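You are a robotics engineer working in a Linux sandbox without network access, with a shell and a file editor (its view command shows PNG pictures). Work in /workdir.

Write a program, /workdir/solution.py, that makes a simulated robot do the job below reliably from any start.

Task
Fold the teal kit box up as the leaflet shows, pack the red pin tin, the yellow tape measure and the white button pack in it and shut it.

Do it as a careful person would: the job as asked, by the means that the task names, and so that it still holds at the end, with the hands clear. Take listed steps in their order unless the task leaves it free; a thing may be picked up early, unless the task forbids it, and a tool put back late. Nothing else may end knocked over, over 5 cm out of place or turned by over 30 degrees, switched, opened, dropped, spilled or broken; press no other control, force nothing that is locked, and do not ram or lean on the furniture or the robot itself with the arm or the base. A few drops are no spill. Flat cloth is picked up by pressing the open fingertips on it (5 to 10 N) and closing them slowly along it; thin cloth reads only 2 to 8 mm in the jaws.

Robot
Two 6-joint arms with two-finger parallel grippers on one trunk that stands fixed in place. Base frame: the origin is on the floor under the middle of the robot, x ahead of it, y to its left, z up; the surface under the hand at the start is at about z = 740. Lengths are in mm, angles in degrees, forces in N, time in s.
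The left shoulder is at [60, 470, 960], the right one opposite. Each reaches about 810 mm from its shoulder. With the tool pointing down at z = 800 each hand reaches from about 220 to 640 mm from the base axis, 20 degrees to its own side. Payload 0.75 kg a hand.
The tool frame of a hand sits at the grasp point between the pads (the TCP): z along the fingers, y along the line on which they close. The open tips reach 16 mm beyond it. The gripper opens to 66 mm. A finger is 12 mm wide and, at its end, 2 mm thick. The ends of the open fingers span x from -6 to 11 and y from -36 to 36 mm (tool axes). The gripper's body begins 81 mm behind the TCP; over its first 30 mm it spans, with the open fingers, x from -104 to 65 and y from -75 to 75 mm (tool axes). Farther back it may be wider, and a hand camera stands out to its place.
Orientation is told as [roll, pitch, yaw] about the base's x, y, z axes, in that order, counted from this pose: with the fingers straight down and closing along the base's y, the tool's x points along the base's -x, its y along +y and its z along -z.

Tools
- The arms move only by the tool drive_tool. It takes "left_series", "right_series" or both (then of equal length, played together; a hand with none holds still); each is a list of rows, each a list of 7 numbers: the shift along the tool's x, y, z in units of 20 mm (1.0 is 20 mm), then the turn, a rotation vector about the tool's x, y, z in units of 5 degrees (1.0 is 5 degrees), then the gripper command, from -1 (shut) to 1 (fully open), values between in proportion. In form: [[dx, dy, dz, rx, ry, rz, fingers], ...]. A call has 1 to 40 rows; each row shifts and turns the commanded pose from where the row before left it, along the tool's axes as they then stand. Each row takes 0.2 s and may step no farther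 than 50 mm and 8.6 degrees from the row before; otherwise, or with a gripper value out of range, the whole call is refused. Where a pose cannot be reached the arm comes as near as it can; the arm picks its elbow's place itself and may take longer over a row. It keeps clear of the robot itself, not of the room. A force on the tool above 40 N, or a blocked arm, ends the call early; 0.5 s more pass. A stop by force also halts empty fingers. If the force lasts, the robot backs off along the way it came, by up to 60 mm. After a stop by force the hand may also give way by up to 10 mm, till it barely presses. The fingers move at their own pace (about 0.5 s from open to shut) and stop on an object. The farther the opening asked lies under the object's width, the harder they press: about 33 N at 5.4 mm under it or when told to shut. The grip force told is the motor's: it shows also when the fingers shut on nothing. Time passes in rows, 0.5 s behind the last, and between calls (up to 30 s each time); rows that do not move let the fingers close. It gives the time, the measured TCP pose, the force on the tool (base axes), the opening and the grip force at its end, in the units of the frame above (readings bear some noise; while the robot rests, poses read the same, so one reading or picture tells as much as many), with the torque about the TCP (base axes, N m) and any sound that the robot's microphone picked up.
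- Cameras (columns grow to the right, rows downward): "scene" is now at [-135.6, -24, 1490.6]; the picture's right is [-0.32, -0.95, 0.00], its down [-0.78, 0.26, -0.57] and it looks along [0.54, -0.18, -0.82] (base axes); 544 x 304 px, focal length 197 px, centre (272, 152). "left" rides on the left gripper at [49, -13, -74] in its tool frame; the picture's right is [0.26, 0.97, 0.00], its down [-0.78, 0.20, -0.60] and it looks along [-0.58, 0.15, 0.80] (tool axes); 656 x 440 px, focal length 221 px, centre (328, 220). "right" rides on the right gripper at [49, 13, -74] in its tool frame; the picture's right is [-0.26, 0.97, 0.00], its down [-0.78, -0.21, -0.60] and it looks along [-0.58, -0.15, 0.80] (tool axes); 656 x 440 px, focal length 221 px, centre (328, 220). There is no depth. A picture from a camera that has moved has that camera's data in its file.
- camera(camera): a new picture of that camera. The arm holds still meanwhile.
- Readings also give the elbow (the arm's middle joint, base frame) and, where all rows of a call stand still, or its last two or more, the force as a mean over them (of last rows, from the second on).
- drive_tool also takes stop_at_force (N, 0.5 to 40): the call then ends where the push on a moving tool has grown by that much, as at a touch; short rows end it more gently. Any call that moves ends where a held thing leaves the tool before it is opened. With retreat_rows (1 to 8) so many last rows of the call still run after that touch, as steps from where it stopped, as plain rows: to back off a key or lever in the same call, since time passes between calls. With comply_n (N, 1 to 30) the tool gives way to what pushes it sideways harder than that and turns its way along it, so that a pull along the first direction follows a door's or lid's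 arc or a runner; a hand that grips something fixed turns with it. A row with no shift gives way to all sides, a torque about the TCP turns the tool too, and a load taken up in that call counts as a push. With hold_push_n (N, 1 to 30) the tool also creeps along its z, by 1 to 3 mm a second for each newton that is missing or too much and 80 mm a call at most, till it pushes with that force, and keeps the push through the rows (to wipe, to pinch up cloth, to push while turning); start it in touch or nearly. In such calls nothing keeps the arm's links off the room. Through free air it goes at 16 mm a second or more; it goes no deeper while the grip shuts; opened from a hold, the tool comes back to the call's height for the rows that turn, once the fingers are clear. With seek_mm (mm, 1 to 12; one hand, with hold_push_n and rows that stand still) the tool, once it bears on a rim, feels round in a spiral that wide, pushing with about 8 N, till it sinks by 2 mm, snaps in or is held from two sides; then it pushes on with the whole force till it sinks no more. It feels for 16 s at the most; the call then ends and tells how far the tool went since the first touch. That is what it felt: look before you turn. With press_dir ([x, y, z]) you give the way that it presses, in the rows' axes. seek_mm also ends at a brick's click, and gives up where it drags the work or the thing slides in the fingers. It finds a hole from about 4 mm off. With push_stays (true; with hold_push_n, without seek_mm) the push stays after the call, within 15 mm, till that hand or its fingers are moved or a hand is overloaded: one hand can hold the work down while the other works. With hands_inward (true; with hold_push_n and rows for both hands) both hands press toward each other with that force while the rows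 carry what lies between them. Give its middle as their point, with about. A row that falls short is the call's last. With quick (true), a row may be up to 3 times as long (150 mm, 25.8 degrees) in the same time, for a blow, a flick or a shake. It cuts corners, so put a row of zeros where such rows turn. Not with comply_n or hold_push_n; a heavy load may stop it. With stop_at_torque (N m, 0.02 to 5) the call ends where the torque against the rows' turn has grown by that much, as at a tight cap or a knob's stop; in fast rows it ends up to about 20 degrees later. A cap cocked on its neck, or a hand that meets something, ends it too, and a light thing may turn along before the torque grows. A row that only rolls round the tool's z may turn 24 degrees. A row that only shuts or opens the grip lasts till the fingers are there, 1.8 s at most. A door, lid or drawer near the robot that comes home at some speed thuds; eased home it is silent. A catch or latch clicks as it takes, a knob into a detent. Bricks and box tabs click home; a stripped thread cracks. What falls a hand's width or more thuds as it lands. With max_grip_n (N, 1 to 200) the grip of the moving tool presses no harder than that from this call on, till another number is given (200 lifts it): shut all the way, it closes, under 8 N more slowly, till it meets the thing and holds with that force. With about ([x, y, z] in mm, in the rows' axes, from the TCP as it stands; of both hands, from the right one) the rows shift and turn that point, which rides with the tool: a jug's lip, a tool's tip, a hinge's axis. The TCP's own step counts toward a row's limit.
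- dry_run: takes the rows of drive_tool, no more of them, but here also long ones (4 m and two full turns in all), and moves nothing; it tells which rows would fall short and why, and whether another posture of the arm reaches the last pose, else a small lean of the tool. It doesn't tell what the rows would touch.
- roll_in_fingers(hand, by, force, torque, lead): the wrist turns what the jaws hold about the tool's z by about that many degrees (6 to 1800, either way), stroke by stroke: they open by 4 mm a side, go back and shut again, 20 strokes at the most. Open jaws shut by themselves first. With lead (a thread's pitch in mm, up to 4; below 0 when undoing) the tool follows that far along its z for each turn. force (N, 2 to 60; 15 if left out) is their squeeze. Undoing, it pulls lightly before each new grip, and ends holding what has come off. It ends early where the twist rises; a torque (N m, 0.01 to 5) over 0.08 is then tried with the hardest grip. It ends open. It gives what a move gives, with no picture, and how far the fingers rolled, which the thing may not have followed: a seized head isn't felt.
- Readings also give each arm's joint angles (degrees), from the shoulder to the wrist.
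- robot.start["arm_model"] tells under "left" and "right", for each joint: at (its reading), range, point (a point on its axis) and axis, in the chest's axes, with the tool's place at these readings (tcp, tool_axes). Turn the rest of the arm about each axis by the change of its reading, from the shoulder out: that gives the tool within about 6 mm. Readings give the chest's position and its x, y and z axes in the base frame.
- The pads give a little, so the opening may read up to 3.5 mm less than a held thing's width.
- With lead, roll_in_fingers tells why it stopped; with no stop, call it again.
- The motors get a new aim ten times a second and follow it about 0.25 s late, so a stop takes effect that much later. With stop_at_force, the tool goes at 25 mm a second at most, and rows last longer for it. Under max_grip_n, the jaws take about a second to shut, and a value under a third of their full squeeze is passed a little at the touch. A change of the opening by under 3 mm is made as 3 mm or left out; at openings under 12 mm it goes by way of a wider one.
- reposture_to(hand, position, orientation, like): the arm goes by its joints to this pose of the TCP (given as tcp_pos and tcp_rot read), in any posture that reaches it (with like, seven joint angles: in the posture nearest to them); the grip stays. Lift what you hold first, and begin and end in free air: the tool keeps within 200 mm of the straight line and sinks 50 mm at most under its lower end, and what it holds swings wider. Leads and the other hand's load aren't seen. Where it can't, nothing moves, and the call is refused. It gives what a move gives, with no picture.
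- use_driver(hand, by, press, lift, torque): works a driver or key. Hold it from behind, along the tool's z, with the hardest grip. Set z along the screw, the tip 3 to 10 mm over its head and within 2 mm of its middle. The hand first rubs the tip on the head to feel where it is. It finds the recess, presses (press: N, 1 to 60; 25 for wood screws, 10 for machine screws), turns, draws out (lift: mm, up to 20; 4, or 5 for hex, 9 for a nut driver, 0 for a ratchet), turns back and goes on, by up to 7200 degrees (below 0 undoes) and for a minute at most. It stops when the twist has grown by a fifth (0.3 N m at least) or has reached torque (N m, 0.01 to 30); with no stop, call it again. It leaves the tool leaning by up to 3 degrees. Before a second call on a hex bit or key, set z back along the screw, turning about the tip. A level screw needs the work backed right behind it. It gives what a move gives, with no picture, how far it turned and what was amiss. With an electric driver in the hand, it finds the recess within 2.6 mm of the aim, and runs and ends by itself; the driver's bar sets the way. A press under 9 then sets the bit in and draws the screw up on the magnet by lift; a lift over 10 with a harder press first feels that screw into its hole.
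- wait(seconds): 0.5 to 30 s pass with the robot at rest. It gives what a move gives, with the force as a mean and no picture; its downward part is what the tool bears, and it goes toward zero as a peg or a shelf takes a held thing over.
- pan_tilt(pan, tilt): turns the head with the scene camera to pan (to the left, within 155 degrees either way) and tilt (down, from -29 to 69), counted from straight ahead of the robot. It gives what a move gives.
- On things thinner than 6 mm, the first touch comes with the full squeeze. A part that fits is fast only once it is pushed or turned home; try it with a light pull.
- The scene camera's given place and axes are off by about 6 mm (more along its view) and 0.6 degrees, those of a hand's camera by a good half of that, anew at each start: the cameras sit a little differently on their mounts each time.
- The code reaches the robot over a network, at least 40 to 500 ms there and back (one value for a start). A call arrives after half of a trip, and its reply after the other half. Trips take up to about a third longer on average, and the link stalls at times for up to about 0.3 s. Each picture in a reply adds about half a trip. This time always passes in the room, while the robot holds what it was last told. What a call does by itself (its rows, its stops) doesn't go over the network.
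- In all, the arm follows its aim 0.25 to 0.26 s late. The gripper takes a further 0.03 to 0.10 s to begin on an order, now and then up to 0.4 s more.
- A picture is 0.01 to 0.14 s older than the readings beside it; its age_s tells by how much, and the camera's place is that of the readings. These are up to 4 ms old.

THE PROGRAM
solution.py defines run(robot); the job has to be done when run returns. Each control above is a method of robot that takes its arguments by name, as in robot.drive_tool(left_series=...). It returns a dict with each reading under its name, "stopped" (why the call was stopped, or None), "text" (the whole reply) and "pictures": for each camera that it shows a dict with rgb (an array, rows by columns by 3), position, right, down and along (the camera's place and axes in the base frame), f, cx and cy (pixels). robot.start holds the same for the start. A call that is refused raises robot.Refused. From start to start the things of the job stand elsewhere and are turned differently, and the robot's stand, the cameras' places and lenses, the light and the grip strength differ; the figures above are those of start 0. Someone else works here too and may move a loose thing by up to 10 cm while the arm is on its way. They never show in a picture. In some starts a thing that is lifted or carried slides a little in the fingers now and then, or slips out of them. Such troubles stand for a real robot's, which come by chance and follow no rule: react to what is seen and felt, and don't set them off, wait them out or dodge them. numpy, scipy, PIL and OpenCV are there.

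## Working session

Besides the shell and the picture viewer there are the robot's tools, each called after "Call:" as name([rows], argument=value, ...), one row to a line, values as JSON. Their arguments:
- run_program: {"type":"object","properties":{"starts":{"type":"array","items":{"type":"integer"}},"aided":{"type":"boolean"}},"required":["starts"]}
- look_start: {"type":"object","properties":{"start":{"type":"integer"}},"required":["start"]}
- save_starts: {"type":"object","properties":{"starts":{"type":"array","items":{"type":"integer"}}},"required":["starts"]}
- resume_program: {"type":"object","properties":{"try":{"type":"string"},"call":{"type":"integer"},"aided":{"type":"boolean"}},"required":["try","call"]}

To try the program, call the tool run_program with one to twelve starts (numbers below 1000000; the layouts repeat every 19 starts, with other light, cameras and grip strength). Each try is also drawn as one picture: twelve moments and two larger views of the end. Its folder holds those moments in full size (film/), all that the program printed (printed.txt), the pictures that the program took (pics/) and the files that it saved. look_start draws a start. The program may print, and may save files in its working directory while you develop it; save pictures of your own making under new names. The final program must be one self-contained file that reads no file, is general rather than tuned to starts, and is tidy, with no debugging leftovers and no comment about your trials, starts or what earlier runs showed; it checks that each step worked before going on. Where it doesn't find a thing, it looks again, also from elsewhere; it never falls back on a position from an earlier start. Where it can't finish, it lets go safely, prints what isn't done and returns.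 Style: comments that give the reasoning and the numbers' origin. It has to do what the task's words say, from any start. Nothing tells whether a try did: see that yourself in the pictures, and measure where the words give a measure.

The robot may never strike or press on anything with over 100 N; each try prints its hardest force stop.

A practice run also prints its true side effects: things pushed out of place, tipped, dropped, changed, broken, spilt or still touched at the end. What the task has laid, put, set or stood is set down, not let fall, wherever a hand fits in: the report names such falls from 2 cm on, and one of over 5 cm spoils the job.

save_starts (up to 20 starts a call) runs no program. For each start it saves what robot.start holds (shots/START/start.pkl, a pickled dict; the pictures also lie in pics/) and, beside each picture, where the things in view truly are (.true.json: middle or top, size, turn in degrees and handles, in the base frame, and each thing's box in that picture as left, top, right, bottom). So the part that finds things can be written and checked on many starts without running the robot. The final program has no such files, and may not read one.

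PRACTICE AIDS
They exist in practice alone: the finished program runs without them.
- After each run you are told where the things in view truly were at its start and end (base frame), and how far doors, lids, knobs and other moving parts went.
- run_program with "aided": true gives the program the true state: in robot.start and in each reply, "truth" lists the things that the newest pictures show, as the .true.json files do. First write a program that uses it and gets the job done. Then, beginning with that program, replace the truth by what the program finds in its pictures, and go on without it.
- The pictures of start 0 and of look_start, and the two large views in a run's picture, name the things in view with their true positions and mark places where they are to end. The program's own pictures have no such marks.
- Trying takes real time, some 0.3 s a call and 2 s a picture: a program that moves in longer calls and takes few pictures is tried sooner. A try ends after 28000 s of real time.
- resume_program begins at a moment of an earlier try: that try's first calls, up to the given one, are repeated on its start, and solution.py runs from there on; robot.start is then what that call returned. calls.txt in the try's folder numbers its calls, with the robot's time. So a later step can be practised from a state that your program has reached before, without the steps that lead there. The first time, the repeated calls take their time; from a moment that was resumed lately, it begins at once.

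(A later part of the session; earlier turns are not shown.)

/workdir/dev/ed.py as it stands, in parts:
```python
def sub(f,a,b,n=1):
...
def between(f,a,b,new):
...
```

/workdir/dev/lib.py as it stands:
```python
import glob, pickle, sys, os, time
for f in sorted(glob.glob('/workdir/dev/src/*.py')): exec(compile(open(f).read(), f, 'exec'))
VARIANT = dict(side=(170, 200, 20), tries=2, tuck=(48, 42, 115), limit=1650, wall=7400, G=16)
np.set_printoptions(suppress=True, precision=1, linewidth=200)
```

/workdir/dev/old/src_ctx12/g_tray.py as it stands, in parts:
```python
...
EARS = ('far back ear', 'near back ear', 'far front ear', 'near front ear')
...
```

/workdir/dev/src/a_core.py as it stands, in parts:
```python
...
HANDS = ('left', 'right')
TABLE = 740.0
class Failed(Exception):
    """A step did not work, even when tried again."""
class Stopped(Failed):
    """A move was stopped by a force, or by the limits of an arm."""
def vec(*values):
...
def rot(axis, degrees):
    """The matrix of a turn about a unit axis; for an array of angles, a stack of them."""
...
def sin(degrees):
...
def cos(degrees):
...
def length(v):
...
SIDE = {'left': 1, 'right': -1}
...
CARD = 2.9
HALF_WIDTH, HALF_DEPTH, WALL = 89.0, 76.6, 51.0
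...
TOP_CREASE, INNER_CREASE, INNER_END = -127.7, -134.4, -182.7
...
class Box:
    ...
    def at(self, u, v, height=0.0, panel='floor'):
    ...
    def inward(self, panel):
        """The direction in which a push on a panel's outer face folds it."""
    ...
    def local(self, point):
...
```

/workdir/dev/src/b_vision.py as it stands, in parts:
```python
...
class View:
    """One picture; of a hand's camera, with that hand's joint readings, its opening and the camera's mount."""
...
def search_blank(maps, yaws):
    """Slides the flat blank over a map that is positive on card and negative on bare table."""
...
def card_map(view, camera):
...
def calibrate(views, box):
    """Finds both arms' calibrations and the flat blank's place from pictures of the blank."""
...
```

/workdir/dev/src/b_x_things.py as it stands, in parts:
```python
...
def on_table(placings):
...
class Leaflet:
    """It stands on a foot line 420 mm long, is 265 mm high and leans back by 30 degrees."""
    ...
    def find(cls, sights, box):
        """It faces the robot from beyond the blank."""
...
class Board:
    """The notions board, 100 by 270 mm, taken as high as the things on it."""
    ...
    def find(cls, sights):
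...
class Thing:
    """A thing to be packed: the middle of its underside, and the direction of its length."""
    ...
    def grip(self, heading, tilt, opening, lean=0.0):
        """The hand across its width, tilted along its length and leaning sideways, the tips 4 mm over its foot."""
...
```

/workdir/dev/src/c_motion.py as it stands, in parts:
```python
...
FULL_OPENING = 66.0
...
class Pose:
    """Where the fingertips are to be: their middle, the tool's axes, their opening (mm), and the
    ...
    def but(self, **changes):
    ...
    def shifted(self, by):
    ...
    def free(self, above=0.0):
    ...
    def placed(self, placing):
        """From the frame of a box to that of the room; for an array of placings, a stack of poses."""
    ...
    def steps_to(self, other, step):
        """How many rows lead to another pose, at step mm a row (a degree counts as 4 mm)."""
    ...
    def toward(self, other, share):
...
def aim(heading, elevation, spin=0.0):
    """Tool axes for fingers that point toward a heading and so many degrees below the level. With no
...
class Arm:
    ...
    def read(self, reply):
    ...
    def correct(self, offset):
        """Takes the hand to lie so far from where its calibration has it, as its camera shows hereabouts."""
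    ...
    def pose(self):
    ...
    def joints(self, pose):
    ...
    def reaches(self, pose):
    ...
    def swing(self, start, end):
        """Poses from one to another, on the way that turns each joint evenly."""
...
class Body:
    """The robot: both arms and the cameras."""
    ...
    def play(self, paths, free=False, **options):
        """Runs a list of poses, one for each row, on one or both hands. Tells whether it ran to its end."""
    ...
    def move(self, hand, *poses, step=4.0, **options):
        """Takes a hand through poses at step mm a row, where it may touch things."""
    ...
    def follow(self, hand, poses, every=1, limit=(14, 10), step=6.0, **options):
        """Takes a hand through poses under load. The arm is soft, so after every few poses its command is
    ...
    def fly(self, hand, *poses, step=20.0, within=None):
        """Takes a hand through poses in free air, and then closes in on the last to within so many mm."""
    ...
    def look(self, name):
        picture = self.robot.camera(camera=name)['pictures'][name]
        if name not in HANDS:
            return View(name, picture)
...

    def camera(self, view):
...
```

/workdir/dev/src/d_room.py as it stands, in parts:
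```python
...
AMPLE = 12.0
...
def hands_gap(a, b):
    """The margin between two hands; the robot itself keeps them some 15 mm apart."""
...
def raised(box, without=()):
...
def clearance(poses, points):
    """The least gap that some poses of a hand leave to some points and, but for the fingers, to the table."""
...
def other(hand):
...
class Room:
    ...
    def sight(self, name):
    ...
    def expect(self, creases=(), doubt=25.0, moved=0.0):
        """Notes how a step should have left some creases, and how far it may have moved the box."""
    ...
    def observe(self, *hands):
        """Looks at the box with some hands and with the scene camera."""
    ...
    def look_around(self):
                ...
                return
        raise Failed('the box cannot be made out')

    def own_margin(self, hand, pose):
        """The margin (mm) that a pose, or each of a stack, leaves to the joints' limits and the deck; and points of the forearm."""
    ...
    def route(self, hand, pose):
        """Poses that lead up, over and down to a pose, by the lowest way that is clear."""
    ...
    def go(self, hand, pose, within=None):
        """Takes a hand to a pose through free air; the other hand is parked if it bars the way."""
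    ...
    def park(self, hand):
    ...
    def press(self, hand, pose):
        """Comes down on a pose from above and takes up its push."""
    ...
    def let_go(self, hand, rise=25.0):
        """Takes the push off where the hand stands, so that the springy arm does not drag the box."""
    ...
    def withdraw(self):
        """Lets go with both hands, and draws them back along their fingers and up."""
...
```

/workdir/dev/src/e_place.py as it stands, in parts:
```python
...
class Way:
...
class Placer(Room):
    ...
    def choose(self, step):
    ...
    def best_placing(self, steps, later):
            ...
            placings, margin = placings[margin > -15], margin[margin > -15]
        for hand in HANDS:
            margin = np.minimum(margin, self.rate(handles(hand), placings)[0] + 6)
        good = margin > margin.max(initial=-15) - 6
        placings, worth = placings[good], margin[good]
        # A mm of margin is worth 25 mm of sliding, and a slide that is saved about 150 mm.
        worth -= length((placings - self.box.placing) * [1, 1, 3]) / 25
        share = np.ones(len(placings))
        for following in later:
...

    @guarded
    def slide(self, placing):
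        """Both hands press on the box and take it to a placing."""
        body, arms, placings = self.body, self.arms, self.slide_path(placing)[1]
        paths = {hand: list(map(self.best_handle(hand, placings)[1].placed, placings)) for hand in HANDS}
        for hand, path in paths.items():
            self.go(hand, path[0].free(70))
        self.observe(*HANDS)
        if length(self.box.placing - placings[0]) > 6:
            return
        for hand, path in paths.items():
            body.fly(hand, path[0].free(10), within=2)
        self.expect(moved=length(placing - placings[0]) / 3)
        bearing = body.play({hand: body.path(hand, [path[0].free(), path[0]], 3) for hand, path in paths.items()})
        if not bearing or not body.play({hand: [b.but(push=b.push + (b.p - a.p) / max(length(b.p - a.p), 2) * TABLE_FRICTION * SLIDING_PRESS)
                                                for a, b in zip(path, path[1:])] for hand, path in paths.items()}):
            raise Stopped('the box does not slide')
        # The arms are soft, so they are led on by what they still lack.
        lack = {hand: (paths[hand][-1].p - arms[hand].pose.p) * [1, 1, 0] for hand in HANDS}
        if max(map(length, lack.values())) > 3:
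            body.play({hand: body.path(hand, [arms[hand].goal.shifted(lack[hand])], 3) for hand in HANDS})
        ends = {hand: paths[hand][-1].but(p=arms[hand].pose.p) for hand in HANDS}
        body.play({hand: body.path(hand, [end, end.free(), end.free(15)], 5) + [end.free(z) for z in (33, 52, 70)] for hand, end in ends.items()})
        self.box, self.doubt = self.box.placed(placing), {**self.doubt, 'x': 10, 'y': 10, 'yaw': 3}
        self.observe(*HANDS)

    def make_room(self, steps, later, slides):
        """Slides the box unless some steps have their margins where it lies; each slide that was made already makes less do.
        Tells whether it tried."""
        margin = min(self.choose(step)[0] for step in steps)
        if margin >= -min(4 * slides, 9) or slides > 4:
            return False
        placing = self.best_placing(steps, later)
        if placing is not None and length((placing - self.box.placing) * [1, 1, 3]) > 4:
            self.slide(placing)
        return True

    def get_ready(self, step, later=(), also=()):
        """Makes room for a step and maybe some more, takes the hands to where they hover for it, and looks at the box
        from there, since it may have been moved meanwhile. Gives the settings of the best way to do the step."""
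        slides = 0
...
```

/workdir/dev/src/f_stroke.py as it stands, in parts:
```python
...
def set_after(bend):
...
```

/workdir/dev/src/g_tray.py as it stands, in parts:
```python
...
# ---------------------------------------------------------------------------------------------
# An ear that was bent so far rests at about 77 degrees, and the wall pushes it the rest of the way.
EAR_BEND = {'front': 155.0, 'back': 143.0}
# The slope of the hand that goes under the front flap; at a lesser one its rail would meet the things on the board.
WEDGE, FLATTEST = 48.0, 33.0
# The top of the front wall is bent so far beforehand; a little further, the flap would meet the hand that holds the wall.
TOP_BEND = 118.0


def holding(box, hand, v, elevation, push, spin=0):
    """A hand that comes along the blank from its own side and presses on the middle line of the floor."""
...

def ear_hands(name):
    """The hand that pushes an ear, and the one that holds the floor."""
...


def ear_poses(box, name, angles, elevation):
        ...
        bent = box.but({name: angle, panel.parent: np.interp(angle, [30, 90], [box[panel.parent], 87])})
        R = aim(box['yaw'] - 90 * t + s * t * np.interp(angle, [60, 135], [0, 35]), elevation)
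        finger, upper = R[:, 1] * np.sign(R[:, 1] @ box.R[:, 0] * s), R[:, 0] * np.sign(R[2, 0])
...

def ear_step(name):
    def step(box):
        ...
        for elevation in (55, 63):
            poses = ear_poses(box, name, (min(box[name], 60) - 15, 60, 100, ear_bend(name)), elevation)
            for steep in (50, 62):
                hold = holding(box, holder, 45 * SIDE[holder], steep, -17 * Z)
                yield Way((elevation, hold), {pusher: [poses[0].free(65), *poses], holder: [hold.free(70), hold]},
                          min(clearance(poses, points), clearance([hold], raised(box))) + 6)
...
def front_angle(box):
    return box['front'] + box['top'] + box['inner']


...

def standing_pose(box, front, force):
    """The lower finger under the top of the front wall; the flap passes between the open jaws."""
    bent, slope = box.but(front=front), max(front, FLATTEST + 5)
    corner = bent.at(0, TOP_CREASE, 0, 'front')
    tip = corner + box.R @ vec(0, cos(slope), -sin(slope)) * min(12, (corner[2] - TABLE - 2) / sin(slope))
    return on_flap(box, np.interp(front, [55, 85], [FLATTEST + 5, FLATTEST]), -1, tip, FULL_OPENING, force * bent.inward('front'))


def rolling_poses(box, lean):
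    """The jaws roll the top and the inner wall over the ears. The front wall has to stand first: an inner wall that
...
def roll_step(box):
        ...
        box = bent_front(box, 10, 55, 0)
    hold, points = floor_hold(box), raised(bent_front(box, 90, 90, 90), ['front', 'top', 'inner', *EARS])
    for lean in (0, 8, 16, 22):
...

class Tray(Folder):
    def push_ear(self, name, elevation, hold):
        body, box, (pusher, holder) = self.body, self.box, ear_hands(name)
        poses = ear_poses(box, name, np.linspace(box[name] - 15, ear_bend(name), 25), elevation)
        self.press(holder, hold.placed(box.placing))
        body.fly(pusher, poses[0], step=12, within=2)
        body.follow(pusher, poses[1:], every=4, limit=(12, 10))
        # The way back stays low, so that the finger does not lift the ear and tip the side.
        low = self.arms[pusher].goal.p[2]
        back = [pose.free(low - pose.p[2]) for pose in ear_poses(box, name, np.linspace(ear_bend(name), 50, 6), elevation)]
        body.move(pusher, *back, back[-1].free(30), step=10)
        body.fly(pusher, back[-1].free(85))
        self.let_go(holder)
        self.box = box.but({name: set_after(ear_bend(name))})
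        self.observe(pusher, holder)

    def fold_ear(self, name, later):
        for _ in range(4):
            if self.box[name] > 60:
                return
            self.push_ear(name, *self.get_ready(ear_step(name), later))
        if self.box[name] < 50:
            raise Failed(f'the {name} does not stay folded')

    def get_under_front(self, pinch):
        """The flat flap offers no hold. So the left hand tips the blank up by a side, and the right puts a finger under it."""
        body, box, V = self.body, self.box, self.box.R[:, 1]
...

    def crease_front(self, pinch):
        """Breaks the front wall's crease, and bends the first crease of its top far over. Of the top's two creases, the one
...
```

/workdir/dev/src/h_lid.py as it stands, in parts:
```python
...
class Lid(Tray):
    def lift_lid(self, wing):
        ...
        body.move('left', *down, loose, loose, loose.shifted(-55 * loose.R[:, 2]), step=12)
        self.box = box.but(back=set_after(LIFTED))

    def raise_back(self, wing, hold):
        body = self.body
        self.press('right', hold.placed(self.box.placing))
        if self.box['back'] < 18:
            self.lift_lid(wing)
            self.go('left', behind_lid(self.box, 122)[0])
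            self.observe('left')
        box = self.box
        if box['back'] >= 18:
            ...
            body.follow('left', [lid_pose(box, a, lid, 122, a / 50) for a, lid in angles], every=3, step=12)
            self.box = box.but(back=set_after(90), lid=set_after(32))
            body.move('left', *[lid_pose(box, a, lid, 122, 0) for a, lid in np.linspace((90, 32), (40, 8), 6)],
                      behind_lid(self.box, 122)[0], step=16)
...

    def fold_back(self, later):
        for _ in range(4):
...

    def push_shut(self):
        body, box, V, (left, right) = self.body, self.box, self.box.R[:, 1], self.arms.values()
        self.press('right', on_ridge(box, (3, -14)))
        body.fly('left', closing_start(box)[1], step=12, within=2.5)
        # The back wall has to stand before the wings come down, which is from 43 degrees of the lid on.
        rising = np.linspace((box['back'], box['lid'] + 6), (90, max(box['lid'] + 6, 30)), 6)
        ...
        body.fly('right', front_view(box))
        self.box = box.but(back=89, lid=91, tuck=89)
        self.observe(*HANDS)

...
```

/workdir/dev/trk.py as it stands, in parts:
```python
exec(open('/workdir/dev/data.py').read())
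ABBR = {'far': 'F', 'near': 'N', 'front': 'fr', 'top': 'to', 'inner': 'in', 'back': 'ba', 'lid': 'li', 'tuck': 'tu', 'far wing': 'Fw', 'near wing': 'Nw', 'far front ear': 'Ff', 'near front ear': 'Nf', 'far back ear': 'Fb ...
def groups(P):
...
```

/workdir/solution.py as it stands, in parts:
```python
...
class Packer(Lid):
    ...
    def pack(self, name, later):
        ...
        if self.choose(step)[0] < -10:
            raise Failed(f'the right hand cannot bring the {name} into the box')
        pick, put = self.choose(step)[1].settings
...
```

```bash
cd /workdir/dev; cp -r src old/src_ctx14a; cat ed.py; cat > /tmp/e1.py <<'EOF'
exec(open('ed.py').read())
f='src/g_tray.py'
sub(f, '''# An ear that was bent so far rests at about 77 degrees, and the wall pushes it the rest of the way.
EAR_BEND = {'front': 155.0, 'back': 143.0}
''', '''# How far an ear is bent, and the angle at which it then has to rest. The front wall pushes its ears the rest of the way.
# The back wall cannot: by then the sides are locked upright, and it would jam under an ear that stuck out.
EAR_BEND, EAR_REST = {'front': 155.0, 'back': 168.0}, {'front': 62.0, 'back': 83.0}
''')
sub(f, '''TOP_BEND = 118.0
''', '''TOP_BEND = 118.0
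# From this sum of its three creases on, the front wall is rolled over and its tabs are on the floor; home, it is 270.
ROLLED = 255.0
''')
sub(f, '''def ear_hands(name):''', '''def ear_start(box, name):
    """An angle that lies well behind an ear. One that is still unfolded may have been bent back, which is hard to see."""
    return min(box[name], 75) - 15 if box[name] > 30 else min(box[name], -10) - 17


def ear_hands(name):''')
sub(f, "np.interp(angle, [60, 135], [0, 35]), elevation)", "np.interp(angle, [60, 135, 168], [0, 35, 44]), elevation)")
sub(f, '''            poses = ear_poses(box, name, (min(box[name], 60) - 15, 60, 100, ear_bend(name)), elevation)
            for steep in (50, 62):
                hold = holding(box, holder, 45 * SIDE[holder], steep, -17 * Z)
''', '''            poses = ear_poses(box, name, (ear_start(box, name), 60, 100, ear_bend(name)), elevation)
            # Once the front wall stands, the holding hand has to reach over it.
            for v, steep in ((45, 50), (45, 62)) if box['front'] < 60 else ((2, 62), (14, 68), (28, 76)):
                hold = holding(box, holder, v * SIDE[holder], steep, -17 * Z)
''')
between(f, "def standing_pose(box, front, force):", "def rolling_poses", '''def standing_pose(box, front, force):
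    """The lower finger under the top of the front wall; the flap passes between the open jaws."""
    bent, elevation = box.but(front=front), np.interp(front, [25, 85], [46, FLATTEST])
    corner, slope = bent.at(0, TOP_CREASE, 0, 'front'), max(front, elevation)
    tip = corner + box.R @ vec(0, cos(slope), -sin(slope)) * min(12, (corner[2] - TABLE - 2) / sin(slope))
    return on_flap(box, elevation, -1, tip, FULL_OPENING, force * bent.inward('front'))


''')
between(f, "class Tray(Folder):", "    def get_under_front", '''class Tray(Folder):
    @guarded
    def push_ear(self, name, elevation, hold):
        body, box, (pusher, holder) = self.body, self.box, ear_hands(name)
        poses = ear_poses(box, name, np.linspace(ear_start(box, name), ear_bend(name), 25), elevation)
        self.press(holder, hold.placed(box.placing))
        body.fly(pusher, poses[0].free(65), poses[0], step=12, within=2)
        self.expect({name: min(set_after(ear_bend(name)), 88)}, moved=10)
        body.follow(pusher, poses[1:] + poses[-1:] * 2, every=4, limit=(12, 10))
        # The way back stays low, so that the finger does not lift the ear and tip the side.
        low = self.arms[pusher].goal.p[2]
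        back = [pose.free(low - pose.p[2]) for pose in ear_poses(box, name, np.linspace(ear_bend(name), 60, 6), elevation)]
        body.move(pusher, *back, back[-1].free(30), step=10)
        body.fly(pusher, back[-1].free(85))
        self.let_go(holder)
        self.observe(pusher, holder)

    def fold_ear(self, name, later):
        for _ in range(4):
            self.push_ear(name, *self.get_ready(ear_step(name), later))
            if self.box[name] > EAR_REST[name.split()[1]]:
                return
        if self.box[name] < 55:
            raise Failed(f'the {name} does not stay folded')

''')
between(f, "    def crease_front(self, pinch):", None, '''    @guarded
    def crease_front(self, pinch):
        """Breaks the front wall's crease, and bends the first crease of its top far over. Of the top's two creases, the one
        that has been bent further stays the softer. It has to be the first: a top that lags leaves the tabs too high."""
        body, box, V = self.body, self.box, self.box.R[:, 1]
        self.expect({name: box[name] for name in FRONT}, moved=15)
        self.get_under_front(pinch)
        if box['front'] < 8:
            self.press('left', floor_hold(box))
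            body.follow('right', [raising_pose(box, a, box['top'] + 4, 1.6) for a in np.linspace(8, 56, 6)], every=3, limit=(5, 6), step=8)
            body.move('right', raising_pose(box, 35, box['top'], 0), raising_pose(box, 15, box['top'], 0), wedge_pose(box), step=14)
            self.let_go('left', 45)
        wall = wall_hold(box)
        body.fly('left', wall.free(70), wall.free(22), within=2)
        body.move('left', wall.free(), wall, step=4)
        body.follow('right', [raising_pose(box, 0, a, 3) for a in np.linspace(box['top'] + 8, 66, 6)], every=3, limit=(5, 6), step=7)
        back = [raising_pose(box, 0, a, 0) for a in (50, 34)]
        clear = creasing_pose(box, 36, 0).shifted(-32 * V)
        body.move('right', *back, back[-1].shifted(-30 * V), clear, clear, step=12)
        body.follow('right', [creasing_pose(box, a, 4) for a in np.linspace(50, TOP_BEND, 8)], every=2, limit=(10, 8), step=8)
        body.move('right', *[creasing_pose(box, a, 0) for a in (100, 75, 55)], creasing_pose(box, 55, 0).shifted(-25 * V), step=12)
        self.expect({'front': 10, 'top': 55})
        self.expect({'inner': box['inner']}, 8)
        self.leave_front()

    def leave_front(self):
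        self.body.fly('right', front_view(self.box))
        self.let_go('left', 70)
        self.observe(*HANDS)

    def pinch_front(self, astride):
        """Shuts the jaws on the rolled wall, which brings the tabs over their slots. Tells whether they got so far."""
        body, arm, V = self.body, self.arms['right'], self.box.R[:, 1]
        # They shut about the outer finger, with hardly a push downward, which would only add to the tabs' friction.
        here = astride.but(p=arm.pose.p, push=2 * V - 3 * Z)
        shut = here.shifted((9 - arm.opening) / 2 * V).but(opening=0)
        body.play({'right': [here] * 3 + [here.toward(shut, share) for share in np.linspace(0.1, 1, 10)] + [shut] * 2}, max_grip_n=200)
        # A hard pinch holds the inner wall up by friction; under a light one it is drawn down. The jaws then open about
        # the inner finger, or else the tabs would spring back short of their slots.
        shut, width, arm.ahead = shut.but(p=arm.pose.p, twist=0 * Z), arm.opening, np.zeros(3)
        body.play({'right': [shut.but(push=-down * Z) for down in (3, 5, 7, 9, 9, 9, 9)]}, max_grip_n=10)
        loose = [shut.shifted(-more / 2 * V).but(opening=width + more, push=-2.5 * V - 5 * Z) for more in (0, 4, 8, 12, 12, 12)]
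        body.play({'right': [pose.but(opening=before.opening) for pose, before in zip(loose, [shut] + loose)]})
        here = arm.pose.but(opening=40)
        body.move('right', here, here.but(opening=50).free(65), step=8)
        return width < 12

    def press_ridge(self):
        """The tabs stand over their slots, and a push on the wall's top sends them home."""
        body, ridge = self.body, on_ridge(self.box, (0, 0))
        body.fly('right', ridge.free(30), ridge.free(10), within=2)
        for down in (8, 16, 23):
            body.move('right', on_ridge(self.box, (2, -down)), step=4)
        self.let_go('right')
        self.expect(dict.fromkeys(FRONT, 90), 12)

    @guarded
    def roll_front(self, lean):
        body, arm, V, poses = self.body, self.arms['right'], self.box.R[:, 1], rolling_poses(self.box, lean)
        self.press('left', floor_hold(self.box))
        if front_angle(self.box) < ROLLED:
            body.heard = ''
            body.fly('right', poses[0], step=16, within=2.5)
            body.fly('right', poses[1].shifted(-14 * poses[1].R[:, 2]), step=10, within=2)
            self.expect({'front': 52, 'top': 55, 'inner': 40}, moved=12)
            body.follow('right', poses[1:], limit=(6, 9), step=6, max_grip_n=20)
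            for _ in range(3):
                if arm.pose.p[2] > poses[-1].p[2] + 1.5:
                    body.follow('right', poses[-1:] * 2, limit=(6, 12))
        else:
            beside = poses[-1].free().shifted(-9 * V)
            self.go('right', beside.free(65), within=2)
            body.move('right', beside, poses[-1].free(), step=6)
        if self.pinch_front(poses[-1]):
            self.expect({'front': 90, 'top': 76, 'inner': 103, 'far': 88, 'near': 88, 'far front ear': 90, 'near front ear': 90}, 12)
        body.fly('right', front_view(self.box))
        self.observe('right')
        if front_angle(self.box) >= ROLLED:
            self.press_ridge()
        self.leave_front()

    def lock_front(self):
        """The tabs click as they go home."""
        self.body.heard = ''
        for _ in range(8):
            if self.box['top'] + self.box['inner'] < 45:
                self.crease_front(self.get_ready(crease_step, [roll_step]))
            else:
                self.roll_front(self.get_ready(roll_step))
            if 'click' in self.body.heard and front_angle(self.box) >= ROLLED:
                self.locked = ('far', 'near', *FRONT, 'far front ear', 'near front ear')
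                self.box = self.box.but(dict.fromkeys(self.locked, 89.5))
                return
        raise Failed('the front wall does not lock')
''')
sub(f, '''ROLLED = 255.0
''', '''FRONT, ROLLED = ('front', 'top', 'inner'), 255.0
''')
sub(f, "    return box['front'] + box['top'] + box['inner']\n", "    return sum(box[name] for name in FRONT)\n")
sub(f, "['front', 'top', 'inner', *EARS]", "[*FRONT, *EARS]")

f='src/c_motion.py'
sub(f, '''        picture = self.robot.camera(camera=name)['pictures'][name]
''', '''        reply = self.robot.camera(camera=name)
        picture, self.heard = reply['pictures'][name], self.heard + reply['text']
''')

f='src/e_place.py'
sub(f, '''            for hand in HANDS:
                if hand not in hovers or hand in away and len(hovers) == 2 and hands_gap(self.arms[hand].goal, hovers[other(hand)]) < 10:
                    self.park(hand)
            for hand in away:
                self.go(hand, hovers[hand])
            self.observe(*hovers)
''', '''            self.hover(hovers, away)
''')
sub(f, '''    def get_ready(self''', '''    @guarded
    def hover(self, hovers, away):
        for hand in HANDS:
            if hand not in hovers or hand in away and len(hovers) == 2 and hands_gap(self.arms[hand].goal, hovers[other(hand)]) < 10:
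                self.park(hand)
        for hand in away:
            self.go(hand, hovers[hand])
        self.observe(*hovers)

    def get_ready(self''')

f='src/h_lid.py'
sub(f, '''        self.box = box.but(back=set_after(LIFTED))

    def raise_back(self, wing, hold):
        body = self.body
        self.press('right', hold.placed(self.box.placing))
''', '''        self.expect({'back': set_after(LIFTED)})

    @guarded
    def raise_back(self, wing, hold):
        body = self.body
        self.press('right', hold.placed(self.box.placing))
        self.expect({'back': self.box['back'], 'lid': self.box['lid']}, 12, 10)
''')
sub(f, "            self.observe('left')\n", "            self.observe(*HANDS)\n")
sub(f, "            self.box = box.but(back=set_after(90), lid=set_after(32))\n", "            self.expect({'back': set_after(90), 'lid': set_after(32)}, 15, 8)\n")
between(f, "    def fold_back(self, later):", "    def push_shut", '''    def fold_back(self, also):
        """Stands the back wall up, where there is room for some later steps too: from then on the left hand has no hold for sliding the box."""
        for again in (False, False, True, True):
            for ear in EARS[:2]:
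                if self.box['back'] < 18 and (again or self.box[ear] < EAR_REST['back']):
                    self.push_ear(ear, *self.get_ready(ear_step(ear), [back_step]))
            self.raise_back(*self.get_ready(back_step, (), also))
            if self.box['back'] > 30:
                return
        raise Failed('the back wall does not stay up')

    @guarded
''')
sub(f, "        self.press('right', on_ridge(box, (3, -14)))\n        body.fly('left'", "        self.press('right', on_ridge(box, (3, -14)))\n        self.expect({'back': box['back'], 'lid': 40, 'tuck': box['tuck']}, moved=12)\n        body.fly('left'")
sub(f, "        self.box = box.but(back=89, lid=91, tuck=89)\n", "        self.expect({'back': 89, 'lid': 91, 'tuck': 89})\n")
EOF
python3 /tmp/e1.py; grep -n "body.look" src/h_lid.py; grep -rn -i "moved\b" ../runs/*/report* 2>/dev/null | head -5; ls ../runs/052_start31
```

```text
def sub(f,a,b,n=1):
    f='/workdir/dev/'+f; s=open(f).read(); assert s.count(a)>=1,(f,a); assert n!=1 or s.count(a)==1,(f,a,s.count(a)); open(f,'w').write(s.replace(a,b))
def between(f,a,b,new):
    f='/workdir/dev/'+f; s=open(f).read(); assert s.count(a)==1,(f,a,s.count(a)); i=s.index(a); j=s.index(b,i+len(a)) if b else len(s); open(f,'w').write(s[:i]+new+s[j:])
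145:        body.look('right')
159:        body.look('right')
165:        body.look('right')
calls.txt
ck_fold_ears.pkl
ck_fold_flaps.pkl
ck_fold_sides.pkl
ck_lock_front.pkl
ck_pack_all.pkl
film
film.png
log.txt
pics
pics.pkl
printed.txt
solution.py
```

```bash
cd /workdir/dev; cat data.py x3.py; ./sec 052_start31 '>pack' 34 130
```

```text
exec(open('/workdir/dev/lib.py').read())
import json
from PIL import Image
def load(start, run='052'):
    d=glob.glob(f'/workdir/runs/{run}_start{start}')[0]; P=pickle.load(open(d+'/pics.pkl','rb'))
    F=sorted([f for f in glob.glob(d+'/pics/*.png') if '/000_' not in f],key=lambda f:int(os.path.basename(f).split('_')[0]))
    for p,f in zip(P,F): p['file']=f; assert p['name'] in os.path.basename(f); p['step']=[w for w in p['who'] if w not in('true_observe','true_things','g','spy_look')][-1]
    return P
def view_of(p):
    j=json.load(open(p['file'][:-4]+'.json')); j['rgb']=np.array(Image.open(p['file']).convert('RGB'))
    return View(p['name'],j,p['q'],p['opening'],Calibration(p['name'],p['cal'][p['name']]).mount() if p['name'] in HANDS else None)
def camera_of(p,view):
    return Calibration(p['name'],p['cal'][p['name']]).camera(p['q']) if p['name'] in HANDS else moved(view.given,p['scene_error'])
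def seen(p,xy,yaw):
    true,s=p['frame']; d=s[2]-true[2]
    return (rot(Z,d)@(vec(xy[0],xy[1],0)-true*[1,1,0])+s*[1,1,0])[:2],yaw+d
def true_box(p):
    st={k:v for k,v in p['truth'].items() if k not in('z','tilt')}; xy,yaw=seen(p,(st['x'],st['y']),st['yaw']); return Box(st).placed((*xy,yaw))
def draw(view,camera,box,im=None,col=(255,255,0),s=1):
    im=np.ascontiguousarray(cv2.resize(view.rgb.astype(np.float32),None,fx=s,fy=s,interpolation=cv2.INTER_CUBIC).clip(0,255).astype(np.uint8)) if im is None else im
    o=Outline(view,camera,box)
    for at in [view.project(camera,box.at(*f,n)) for n,f in zip(o.names,o.flat)]: cv2.circle(im,tuple(np.round((at+.5)*s-.5).astype(int).tolist()),0,col,-1)
    return im
def sheet(ims,cols,name='m',w=None):
    H=max(i.shape[0] for i in ims); W=max(i.shape[1] for i in ims)
    if w: ims=[cv2.resize(i,None,fx=min(w/i.shape[1],w*.67/i.shape[0]),fy=min(w/i.shape[1],w*.67/i.shape[0]),interpolation=cv2.INTER_AREA) for i in ims]; H=max(i.shape[0] for i in ims); W=max(i.shape[1] for i in ims)
    ims=[np.pad(i,((0,H-i.shape[0]),(0,W-i.shape[1]),(0,0))) for i in ims]; ims+=[ims[0]*0]*(-len(ims)%cols)
    Image.fromarray(np.vstack([np.hstack(ims[r:r+cols]) for r in range(0,len(ims),cols)])).save(f'/workdir/v/{name}.png')
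def label(im,t): cv2.putText(im,t,(3,16),0,.55,(255,80,80),2); return im
def survey_of(s):
    """the survey's pictures with the calibration that was found, and the last truth of the things"""
    P=load(s,'051' if s<31 else '052'); ref=P[-1]; n=next((i for i,p in enumerate(P) if p['name']=='scene'),None)
    T={}
    for p in P[::-1]: T.update(p['things'])
    for p in P[:n+1]: p.update(cal=ref['cal'],scene_error=ref['scene_error'],frame=ref['frame'])
    return P[:n+1],T,P
exec(open('/workdir/dev/data.py').read())
ims=[]
def outline(im,v,c,th,col):
    o=rectangle(th.length,th.width) if th.length>th.width else 25*np.array([(cos(a),sin(a)) for a in range(0,360,24)])
    for h in (0,th.height):
        px=v.project(c,th.foot+np.c_[o,np.full(len(o),h)]@rot(Z,th.yaw).T); cv2.polylines(im,[np.round(px*16).astype(np.int32)],True,col,1,cv2.LINE_AA,4)
for s in (31,32,33,35,36,37,40,47,48):
    P=load(s)
    for p in P:
        if 'true_things' in p['who'] and 'pack' in p['who'] and p['name']=='right':
            v=view_of(p); c=camera_of(p,v); tip=Calibration('right',p['cal']['right']).tip(p['q'])[0]
            n=min(SIZES,key=lambda n:length(seen(p,p['things'][n]['centre'],0)[0]-tip[:2])); t=p['things'][n]; xy,y=seen(p,t['centre'],t['yaw'])
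            th,share=Thing.find(n,[(v,c)],lambda pl:np.full(len(pl),BOARD_TOP),(*tip[:2],0),(130,130,90))
            print(s,n[0],np.r_[th.foot[:2]-xy,((th.yaw-y+90)%180-90)*(n!=TAPE)],round(share,2),t['size'] if 'size' in t else '')
            im=v.rgb.copy(); outline(im,v,c,th,(0,0,255)); ims.append(label(cv2.resize(im[20:260,170:490],None,fx=1.2,fy=1.2),str(s)))
P,T,A=survey_of(40); ims=ims[:13]+[cv2.resize(view_of(p).rgb,(384,288)) for p in P[-2:]]
sheet(ims,5)
>pack red pin tin
 margin Packer 12.0
 margin Packer 12.0
 589 go r [-8 -249 106] e[0 3 3] F[5 5 -2] o66 g0 | 
 thing red pin tin [399.0, -268.0, 759.0] -66.0 0
 thing white button pack [572.0, -207.0, 759.0] -75.0 0
 thing yellow tape measure [487.0, -237.0, 758.0] -91.0 0
 margin Packer 12.0
 591 pack r [-7 -248 43] e[1 3.3 -0] F[1 1 3] o66 g0 | 
 592 pack r [-5 -252 47] e[2.6 0.1 3.5] F[5 2 -3] o66 g0 | 
 593 pack r [-10 -252 42] e[-1.7 -0.3 -1] F[0 -1 2] o66 g0 | 
 594 pack r [-9 -252 42] e[-0.6 -0.3 -1.1] F[2 0 -2] o66 g0 | 
 595 pack r [-9 -251 14] e[-1.3 0.8 1.1] F[1 0 2] o66 g0 | 
 596 pack r [-9 -252 11] e[-1.3 -0.5 -1.8] F[-4 -2 2] o43 g10 | 
 597 pack r [-9 -254 96] e[-1 -2.2 -1.9] F[-1 0 -4] o43 g10 | 
 598 go r [-36 23 90] e[2.8 -1.9 -2.3] F[-8 -13 -1] o43 g10 | 
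 600 pack r [-36 23 62] e[3 -1.7 0.2] F[1 2 3] o43 g10 | 
 601 pack r [-38 24 60] e[0.6 -1 -1.6] F[6 10 -1] o43 g10 | 
 602 pack r [-40 24 61] e[-0.7 -0.7 -1.1] F[3 5 -3] o43 g10 | 
 603 pack r [-40 25 16] e[-1 0.4 1.5] F[0 1 2] o43 g10 | 
 604 pack r [-40 25 13] e[-0.8 -0.5 -1.4] F[-2 -2 1] o43 g10 | 
 605 pack r [-40 24 12] e[-0.7 -0.7 -2.4] F[-6 -9 1] o43 g9 | 
 606 pack r [-39 26 16] e[0.1 0.7 1] F[-1 -1 -2] o43 g10 | 
 607 pack r [-39 24 5] e[-0.1 -0.8 -1.5] F[-3 -5 6] o43 g9 | 
 608 pack r [-39 24 7] e[0.1 -0.8 -0.4] F[-1 -1 -2] o51 g0 | 
 609 pack r [-38 25 99] e[1.1 0.5 -2.9] F[0 -1 -4] o51 g0 | 
 -> 610 x=429 y=-18 yaw=-5 in=102.4 Nf=89.9 N=88.4 to=76.6 fr=89.6 Nb=76.4 ba=7.8 F=88.4 Nw=88.3 Ff=89.9 li=16.7 Fb=75.7 Fw=89.9 t
>pack white button pack
 margin Packer 12.0
 margin Packer 12.0
 611 go r [158 -175 105] e[-0.8 -0.6 1.5] F[13 6 -1] o64 g0 | 
 thing red pin tin [393.0, 8.0, 753.0] 175.0 0
 thing white button pack [572.0, -207.0, 759.0] -75.0 0
 thing yellow tape measure [487.0, -237.0, 758.0] -91.0 0
```

```bash
cd /workdir/dev; cat > src/i_pack.py <<'EOF'


# ---------------------------------------------------------------------------------------------
# Packing, which is the right hand's work.
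# ---------------------------------------------------------------------------------------------
# Where each may lie in the box, as (u, v, direction of its length). These leave room for the fingers
# beside it, and for the wings and the tuck flap along the walls.
SLOTS = {TIN: ((-39, 25, 0), (-31, 26, 90)), PACK: ((39, 25, 0), (31, 25, 90)), TAPE: ((0, -33, 90),)}
# The share of its outline that has to show. Bright patches of the table can make up half of the white pack's.
SHOWS = {TIN: 0.55, TAPE: 0.55, PACK: 0.66}
# The things weigh under 1 N, and the pack is a light carton.
LIGHT_GRIP = 12.0


class Packer(Lid):
    def __init__(self, body):
        super().__init__(body)
        self.things = {}

    def in_box(self, points):
        return np.all(np.abs(self.box.local(points)[..., :2]) < (HALF_WIDTH, HALF_DEPTH), -1)

    def spot(self, name, sights, reach=135.0):
        """Looks for a thing within reach mm of its last place, and in the box. Tells whether it shows."""
        def level(inside):
            def heights(placings):
                points = np.c_[placings[:, :2], on_table(placings)]
                height = TABLE + CARD if inside else np.where(self.board.gap(points[:, None]) < 0, BOARD_TOP, TABLE)
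                return np.where(self.in_box(points) == inside, height, np.nan)
            return heights

        last = self.things.get(name, Thing(name, self.board.centre, 0))
        found = [Thing.find(name, sights, level(False), (*last.foot[:2], last.yaw), (reach, reach, 90))]
        if self.locked:
            found.append(Thing.find(name, sights, level(True), (self.box['x'], self.box['y'], last.yaw), (72, 72, 90), True))
        thing, share = max(found, key=lambda pair: pair[1])
        if share > SHOWS[name]:
            self.things[name] = thing
        return share > SHOWS[name]

    def find_thing(self, name):
        """Looks for a thing from where the right hand is, and then from over the board, the box and the way between."""
        if self.spot(name, [self.sight('right')], 135 if name in self.things else 200):
            return
        for share, heading in ((0, 0), (1, 70), (0.5, 30), (0, 60), (0.5, 90), (1, 20)):
            over = self.board.centre + (self.box.origin - self.board.centre) * share
            lookout = Pose(over + rot(Z, heading) @ vec(-50, 0, 170), aim(heading, 90), FULL_OPENING)
            if self.margin('right', lookout) > 0 and self.route('right', lookout):
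                self.go('right', lookout)
            if self.spot(name, [self.sight('right'), self.sight('scene')], 300):
                return
        raise Failed(f'the {name} cannot be found')

    def best_pick(self, thing, tilt):
        """The margin, and the turn and lean with which the right hand best takes a thing at a tilt."""
        def rated(turn, lean):
            pick = self.pick_pose(thing, turn, tilt, lean)
            margin = min(AMPLE, *(self.margin('right', pose, False) for pose in (pick, pick.free(80))))
            if self.in_box(thing.foot):
                margin = min(margin, clearance([pick], raised(self.box)) + 8)
            return margin - abs(lean) / 2 - abs(self.arms['right'].joints(pick)[5]) / 100 + 1, turn, lean

        turns = range(0, 360, 180 if thing.length > thing.width else 45)
        return max(rated(turn, lean) for turn in turns for lean in (0, 7, -7, 14, -14))

    def pick_pose(self, thing, turn, tilt, lean):
        return thing.grip(thing.yaw + turn, tilt, thing.width + 10 if self.in_box(thing.foot) else FULL_OPENING, lean)

    def pack_step(self, name):
        """Its settings are the grip's turn, tilt and lean, and the slot with the hand's heading there."""
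        picks = {tilt: self.best_pick(self.things[name], tilt) for tilt in (0, 12, -12, 25, -25)}

        def step(box):
            box = made_up(box).but(back=max(box['back'], 46))
            points = raised(box)
            for tilt, (reach, turn, lean) in picks.items():
                for u, v, yaw in SLOTS[name]:
                    for heading in (yaw, yaw + 180):
                        put = Thing(name, box.at(u, v, CARD), yaw).grip(heading, tilt, SIZES[name][1] + 7, lean)
                        yield Way(((turn, tilt, lean), (u, v, heading)), {'right': [put.free(85), put]}, min(reach, clearance([put], points) + 8))
        return step

    def reach_for(self, name):
        """Brings the open hand to just over a thing, and looks at it on the way, since it may be moved meanwhile.
        Gives the settings of the step."""
        self.arms['right'].correct(0 * Z)
        for _ in range(5):
            margin, way = self.choose(self.pack_step(name))
            if margin < -12:
                raise Failed(f'the right hand cannot bring the {name} into the box')
            for above in (90, 34):
                before = self.things[name]
                self.go('right', self.pick_pose(before, *way.settings[0]).free(above), within=3)
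                self.find_thing(name)
                if length(self.things[name].foot - before.foot) > 12 or abs(self.things[name].yaw - before.yaw) > 12:
                    break
            else:
                if length(self.arms['right'].goal.p - before.foot) < 60:
                    return way.settings
        raise Failed(f'the {name} does not stay in sight')

    def holds(self, name):
        """The pads give by up to 3.5 mm."""
        return -5 < self.arms['right'].opening - SIZES[name][1] < 3 and self.body.reply['right_gripper_force'] > 3

    def slid(self, slot, put):
        """How far a thing has slid in the jaws, as the hand's camera shows, from where it would lie in its slot."""
        due, sights = slot.foot + self.arms['right'].pose.p - put.p, [self.sight('right')]
        thing, share = max((Thing.find(slot.name, sights, lambda placings: np.full(len(placings), due[2] - down),
                                       (*due[:2], slot.yaw), (18, 18, 0), True) for down in (-4, 0, 4, 8, 12)), key=lambda pair: pair[1])
        slid = thing.foot - due
        return (slid - put.R[:, 1] * (slid @ put.R[:, 1])) * (share > 0.4)

    def set_down(self, pose):
        """Lowers what the hand holds till it bears a little, and lets go."""
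        body, shut = self.body, pose.but(opening=0)
        body.fly('right', shut.free(58), within=1.5)
        body.fly('right', shut.free(9), step=8, within=2)
        body.move('right', shut.but(push=-3 * Z), step=3)
        body.play({'right': [pose.but(p=self.arms['right'].pose.p)] * 5})
        body.fly('right', pose.free(20), pose.free(95), step=10)

    def carry(self, name, grip, place):
        """Takes the thing that is held over the box, and sets it into its slot unless it slips out on the way."""
        u, v, heading = place
        for _ in range(4):
            slot = Thing(name, self.box.at(u, v, CARD), self.box['yaw'] + heading)
            put = slot.grip(slot.yaw, grip[1], slot.width + 7, grip[2])
            if self.body.looked and self.sure and self.arms['right'].goal.steps_to(put.but(opening=0).free(85), 12) == 1:
                self.set_down(put.shifted(-self.slid(slot, put)))
                self.things[name] = slot
                return
            self.go('right', put.but(opening=0).free(85))
            self.observe('right')
            if not self.holds(name):
                return self.body.move('right', self.arms['right'].goal.but(opening=FULL_OPENING), step=10)
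        raise Stopped('the box cannot be made out')

    @guarded
    def bring(self, name):
        body, (grip, place) = self.body, self.reach_for(name)
        pick = self.pick_pose(self.things[name], *grip)
        body.fly('right', pick.free(30), within=1.5)
        body.fly('right', pick, step=8)
        body.play({'right': [pick.but(opening=0)] * 8}, max_grip_n=LIGHT_GRIP)
        if not self.holds(name):
            return body.move('right', pick, pick, pick.free(90), step=8)
        try:
            body.fly('right', pick.but(opening=0).free(85), step=14)
            self.carry(name, grip, place)
        except Stopped:
            if self.holds(name):
                self.go('right', pick.but(opening=0).free(85))
                self.set_down(pick)
            raise

    def off_slot(self, name):
        """How far (mm) the end of a thing lies from where it should, in the nearest of its slots."""
        thing = self.things[name]
        turned = [abs(sin(thing.yaw - self.box['yaw'] - yaw)) * (thing.length > thing.width) for _, _, yaw in SLOTS[name]]
        return min(length(thing.foot - self.box.at(u, v, CARD)) + turn * thing.length / 3 for (u, v, _), turn in zip(SLOTS[name], turned))

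    def pack(self, name):
        # The wings have 8 mm of room beside the slots.
        for leeway in (7, 7, 9, 12, 20):
            self.bring(name)
            self.observe('right')
            self.find_thing(name)
            if self.off_slot(name) < leeway:
                return
        raise Failed(f'the {name} does not get to its place in the box')
EOF
cat > src/j_job.py <<'EOF'


# ---------------------------------------------------------------------------------------------
# The job.
# ---------------------------------------------------------------------------------------------
def survey_poses(hand, box, higher):
    """Poses from which a hand sees the flat blank. They differ in every joint, so that each joint's zero shows."""
    s = SIDE[hand]
    x, y = np.clip(box['x'], 250, 480), np.clip(box['y'], -100, 270) + (60 if hand == 'left' else -30)
    return [Pose((max(x + dx, 290), y + dy * s, z + higher), R, FULL_OPENING) for dx, dy, z, R in (
        (-20, 90, 900, aim(-90 * s, 90, 15 * s)), (-20, 20, 850, aim(-80 * s, 60, 90 * s)), (-40, 20, 870, aim(0, 105)),
        (10, 20, 850, aim(-60 * s, 55, -100 * s)), (-10, 60, 850, aim(-90 * s, 80)))]


class Job(Packer):
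    def swing_to(self, hand, pose):
        """Before the room is known: takes a hand, high over the table, to a pose or the nearest that it reaches. Tells whether it got there."""
        arm = self.arms[hand]
        shifts = np.stack(np.meshgrid(np.arange(-60, 21, 10), np.arange(0, 241, 20) * SIDE[hand], (0, 20, 40)), -1).reshape(-1, 3)
        lack = np.maximum(10 - self.own_margin(hand, pose.shifted(shifts))[0], 0)
        try:
            self.body.fly(hand, *arm.swing(arm.goal, pose.shifted(shifts[np.argmin(length(shifts * [2, 1, 2]) + 50 * lack)]))[1:], step=32)
        except Stopped:
            return False
        return True

    def survey(self):
        """Finds the flat blank, calibrates both arms on it, and finds the leaflet and the board."""
        body = self.body
        views = [View(name, picture) for name, picture in body.robot.start['pictures'].items()]
        for higher in (0, 15, 30):
            box = search_blank(sum(card_map(view, view.given) * (1 if view.name == 'scene' else 0.3) for view in views), np.arange(-60, 61, 3))[1]
            self.swing_to('right', self.PARK['right'])
            views = []
            for hand in HANDS:
                views += [body.look(hand) for pose in survey_poses(hand, box, higher) if self.swing_to(hand, pose)]
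                self.swing_to(hand, self.PARK[hand])
            overview = [body.look('right'), body.look('scene')]
            views.append(overview[1])
            if len(views) < 9:
                continue
            # Someone may have moved the blank meanwhile; then the views do not agree, and are taken anew.
            cals, body.scene_error, self.box, misses = calibrate(views, box)
            if sum(len(miss) >= 50 and np.median(np.abs(miss)) < 1 for miss in misses) < len(views) - 2:
                continue
            for hand, arm in self.arms.items():
                arm.cal = cals[hand]
                arm.goal = arm.pose
            self.leaflet = Leaflet.find([(view, body.camera(view)) for view in views], self.box)
            self.board = Board.find([(view, body.camera(view)) for view in overview])
            if self.leaflet and self.board:
                return
        raise Failed('the blank, the leaflet and the board cannot all be made out')

    def fold_sides(self):
        self.fold('far', 2, 70, 170, 200, [strokes_on('near')])
        self.fold('near', 2, 70, 170, 200, [ear_step(EARS[0])])

    def fold_ears(self):
        for i, name in enumerate(EARS):
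            self.fold_ear(name, [*map(ear_step, EARS[i + 1:]), crease_step, roll_step])

    def fold_flaps(self):
        """The lid's flaps are creased while it still lies on the table, which then backs them."""
        later = [strokes_on('near wing'), strokes_on('tuck')]
        self.fold('far wing', 2, 80, 165, 24, later)
        self.fold('near wing', 2, 80, 165, 24, later[1:])
        self.fold('tuck', 1, 45, 115, 24, [])

    def stand_back(self):
        self.park('right')
        self.arms['right'].correct(0 * Z)
        self.board = Board.find([self.sight('right'), self.sight('scene')]) or self.board
        for name in SIZES:
            self.find_thing(name)
        self.fold_back([*map(self.pack_step, SIZES), shut_step])

    def pack_all(self):
        self.park('left')
        for name in SIZES:
            self.pack(name)

    def finish(self):
        for hand in HANDS:
            self.park(hand)


def run(robot):
    job = Job(Body(robot))
    steps = [('finding the box', job.survey), ('folding the sides up', job.fold_sides), ('folding the ears in', job.fold_ears),
             ('locking the front wall', job.lock_front), ("folding the lid's flaps", job.fold_flaps),
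             ('standing the back wall up', job.stand_back), ('packing', job.pack_all), ('shutting the lid', job.shut)]
    try:
        while steps:
            steps[0][1]()
            steps.pop(0)
        print('The box is folded, packed and shut.')
    except (Failed, robot.Refused) as trouble:
        print(f'Stopped, since {trouble}. Not done: {", ".join(words for words, _ in steps)}.')
        job.withdraw()
EOF
python3 - <<'EOF'
exec(open('/workdir/dev/ed.py').read())
sub('src/j_job.py','''
    def finish(self):
        for hand in HANDS:
            self.park(hand)
''','')
EOF
cat lib.py; sed -n 1,200p trk.py | head -50
```

```text
import glob, pickle, sys, os, time
for f in sorted(glob.glob('/workdir/dev/src/*.py')): exec(compile(open(f).read(), f, 'exec'))
VARIANT = dict(side=(170, 200, 20), tries=2, tuck=(48, 42, 115), limit=1650, wall=7400, G=16)
np.set_printoptions(suppress=True, precision=1, linewidth=200)
exec(open('/workdir/dev/data.py').read())
ABBR = {'far': 'F', 'near': 'N', 'front': 'fr', 'top': 'to', 'inner': 'in', 'back': 'ba', 'lid': 'li', 'tuck': 'tu', 'far wing': 'Fw', 'near wing': 'Nw', 'far front ear': 'Ff', 'near front ear': 'Nf', 'far back ear': 'Fb', 'near back ear': 'Nb'}
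def groups(P):
    G=[]
    for i,p in enumerate(P):
        p['i']=i
        if 'true_observe' not in p['who']: continue
        if G and G[-1][-1]['n']==p['n']-1 and G[-1][-1]['name']!='scene' and p['name'] not in [g['name'] for g in G[-1]]: G[-1].append(p)
        else: G.append([p])
    return G
def cases(s,run='052'):
    """each observation on its own: prior = what the program expected"""
    last=None
    for g in groups(load(s,run)):
        true=true_box(g[-1]); prior=Box(g[0]['prior']); doubt={**dict.fromkeys(CREASES,4.),'x':6.,'y':6.,'yaw':2.5}
        if last is not None:
            for k in CREASES:
                if abs(prior[k]-last[k])>.01: doubt[k]=25.
        if g[0]['step'] in('lift','stroke'):
            tip=prior.local(Calibration(g[0]['name'],g[0]['cal'][g[0]['name']]).tip(g[0]['q'])[0])
            doubt['tuck' if tip[1]>250 else ('far' if tip[0]>0 else 'near')+(' wing' if tip[1]>150 else '')]=25.
            if g[0]['step']=='stroke':
                for e in EARS:
                    if doubt[PANELS[e].parent]>20: doubt[e]=20.
        if last is not None and last['front']>86 and last['top']+last['inner']>172 and g[0]['step']!='lock_front':
            for k in ('far','near','front','top','inner',*EARS[2:]): doubt[k]=1.
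        last=true; yield g,prior,doubt,true
def one(g,prior,doubt,wide=0):
    views=[view_of(p) for p in g]; sights=[(v,camera_of(p,v)) for v,p in zip(views,g)]
    t=g[-1]['things'].get('box leaflet')
    if t:
        L=Leaflet(*seen(g[-1],vec(*t['centre'])-rot(Z,t['yaw']+90)@X*96,t['yaw']+90))
        for v,c in sights: L.blank_out(v,c)
    t=time.process_time(); r=follow_box(sights,prior,doubt,wide); return sights,r,time.process_time()-t
if __name__=='__main__':
  for s in map(int,sys.argv[1:]):
    E=[];T=[]
    for g,prior,doubt,true in cases(s):
        if g[-1]['truth']['z']>743 or g[-1]['truth']['tilt']>1: continue
        sights,(box,err,cam,share,good),t=one(g,prior,doubt); d={k:box[k]-true[k] for k in box.state}; T.append(t)
        d['inner']+=d['top']; d['top']/=3; E.append([*(box.placing-true.placing),share,good])
        bad=[f"{ABBR.get(k,k)} {box[k]:.0f}/{true[k]:.0f}/{prior[k]:.0f}~{err[k]:.0f}" for k,v in d.items() if abs(v)>(4 if k in 'xy' else 2 if k=='yaw' else 7)]
        if bad or share<.5: print(s,g[0]['i'],g[0]['step'],''.join(p['name'][0] for p in g),f'{share:.2f} {good}',' '.join(bad))
    E=np.array(E); print('==',s,len(E),'median abs',np.median(abs(E),0).round(2).tolist(),'cpu',np.mean(T).round(2))
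```

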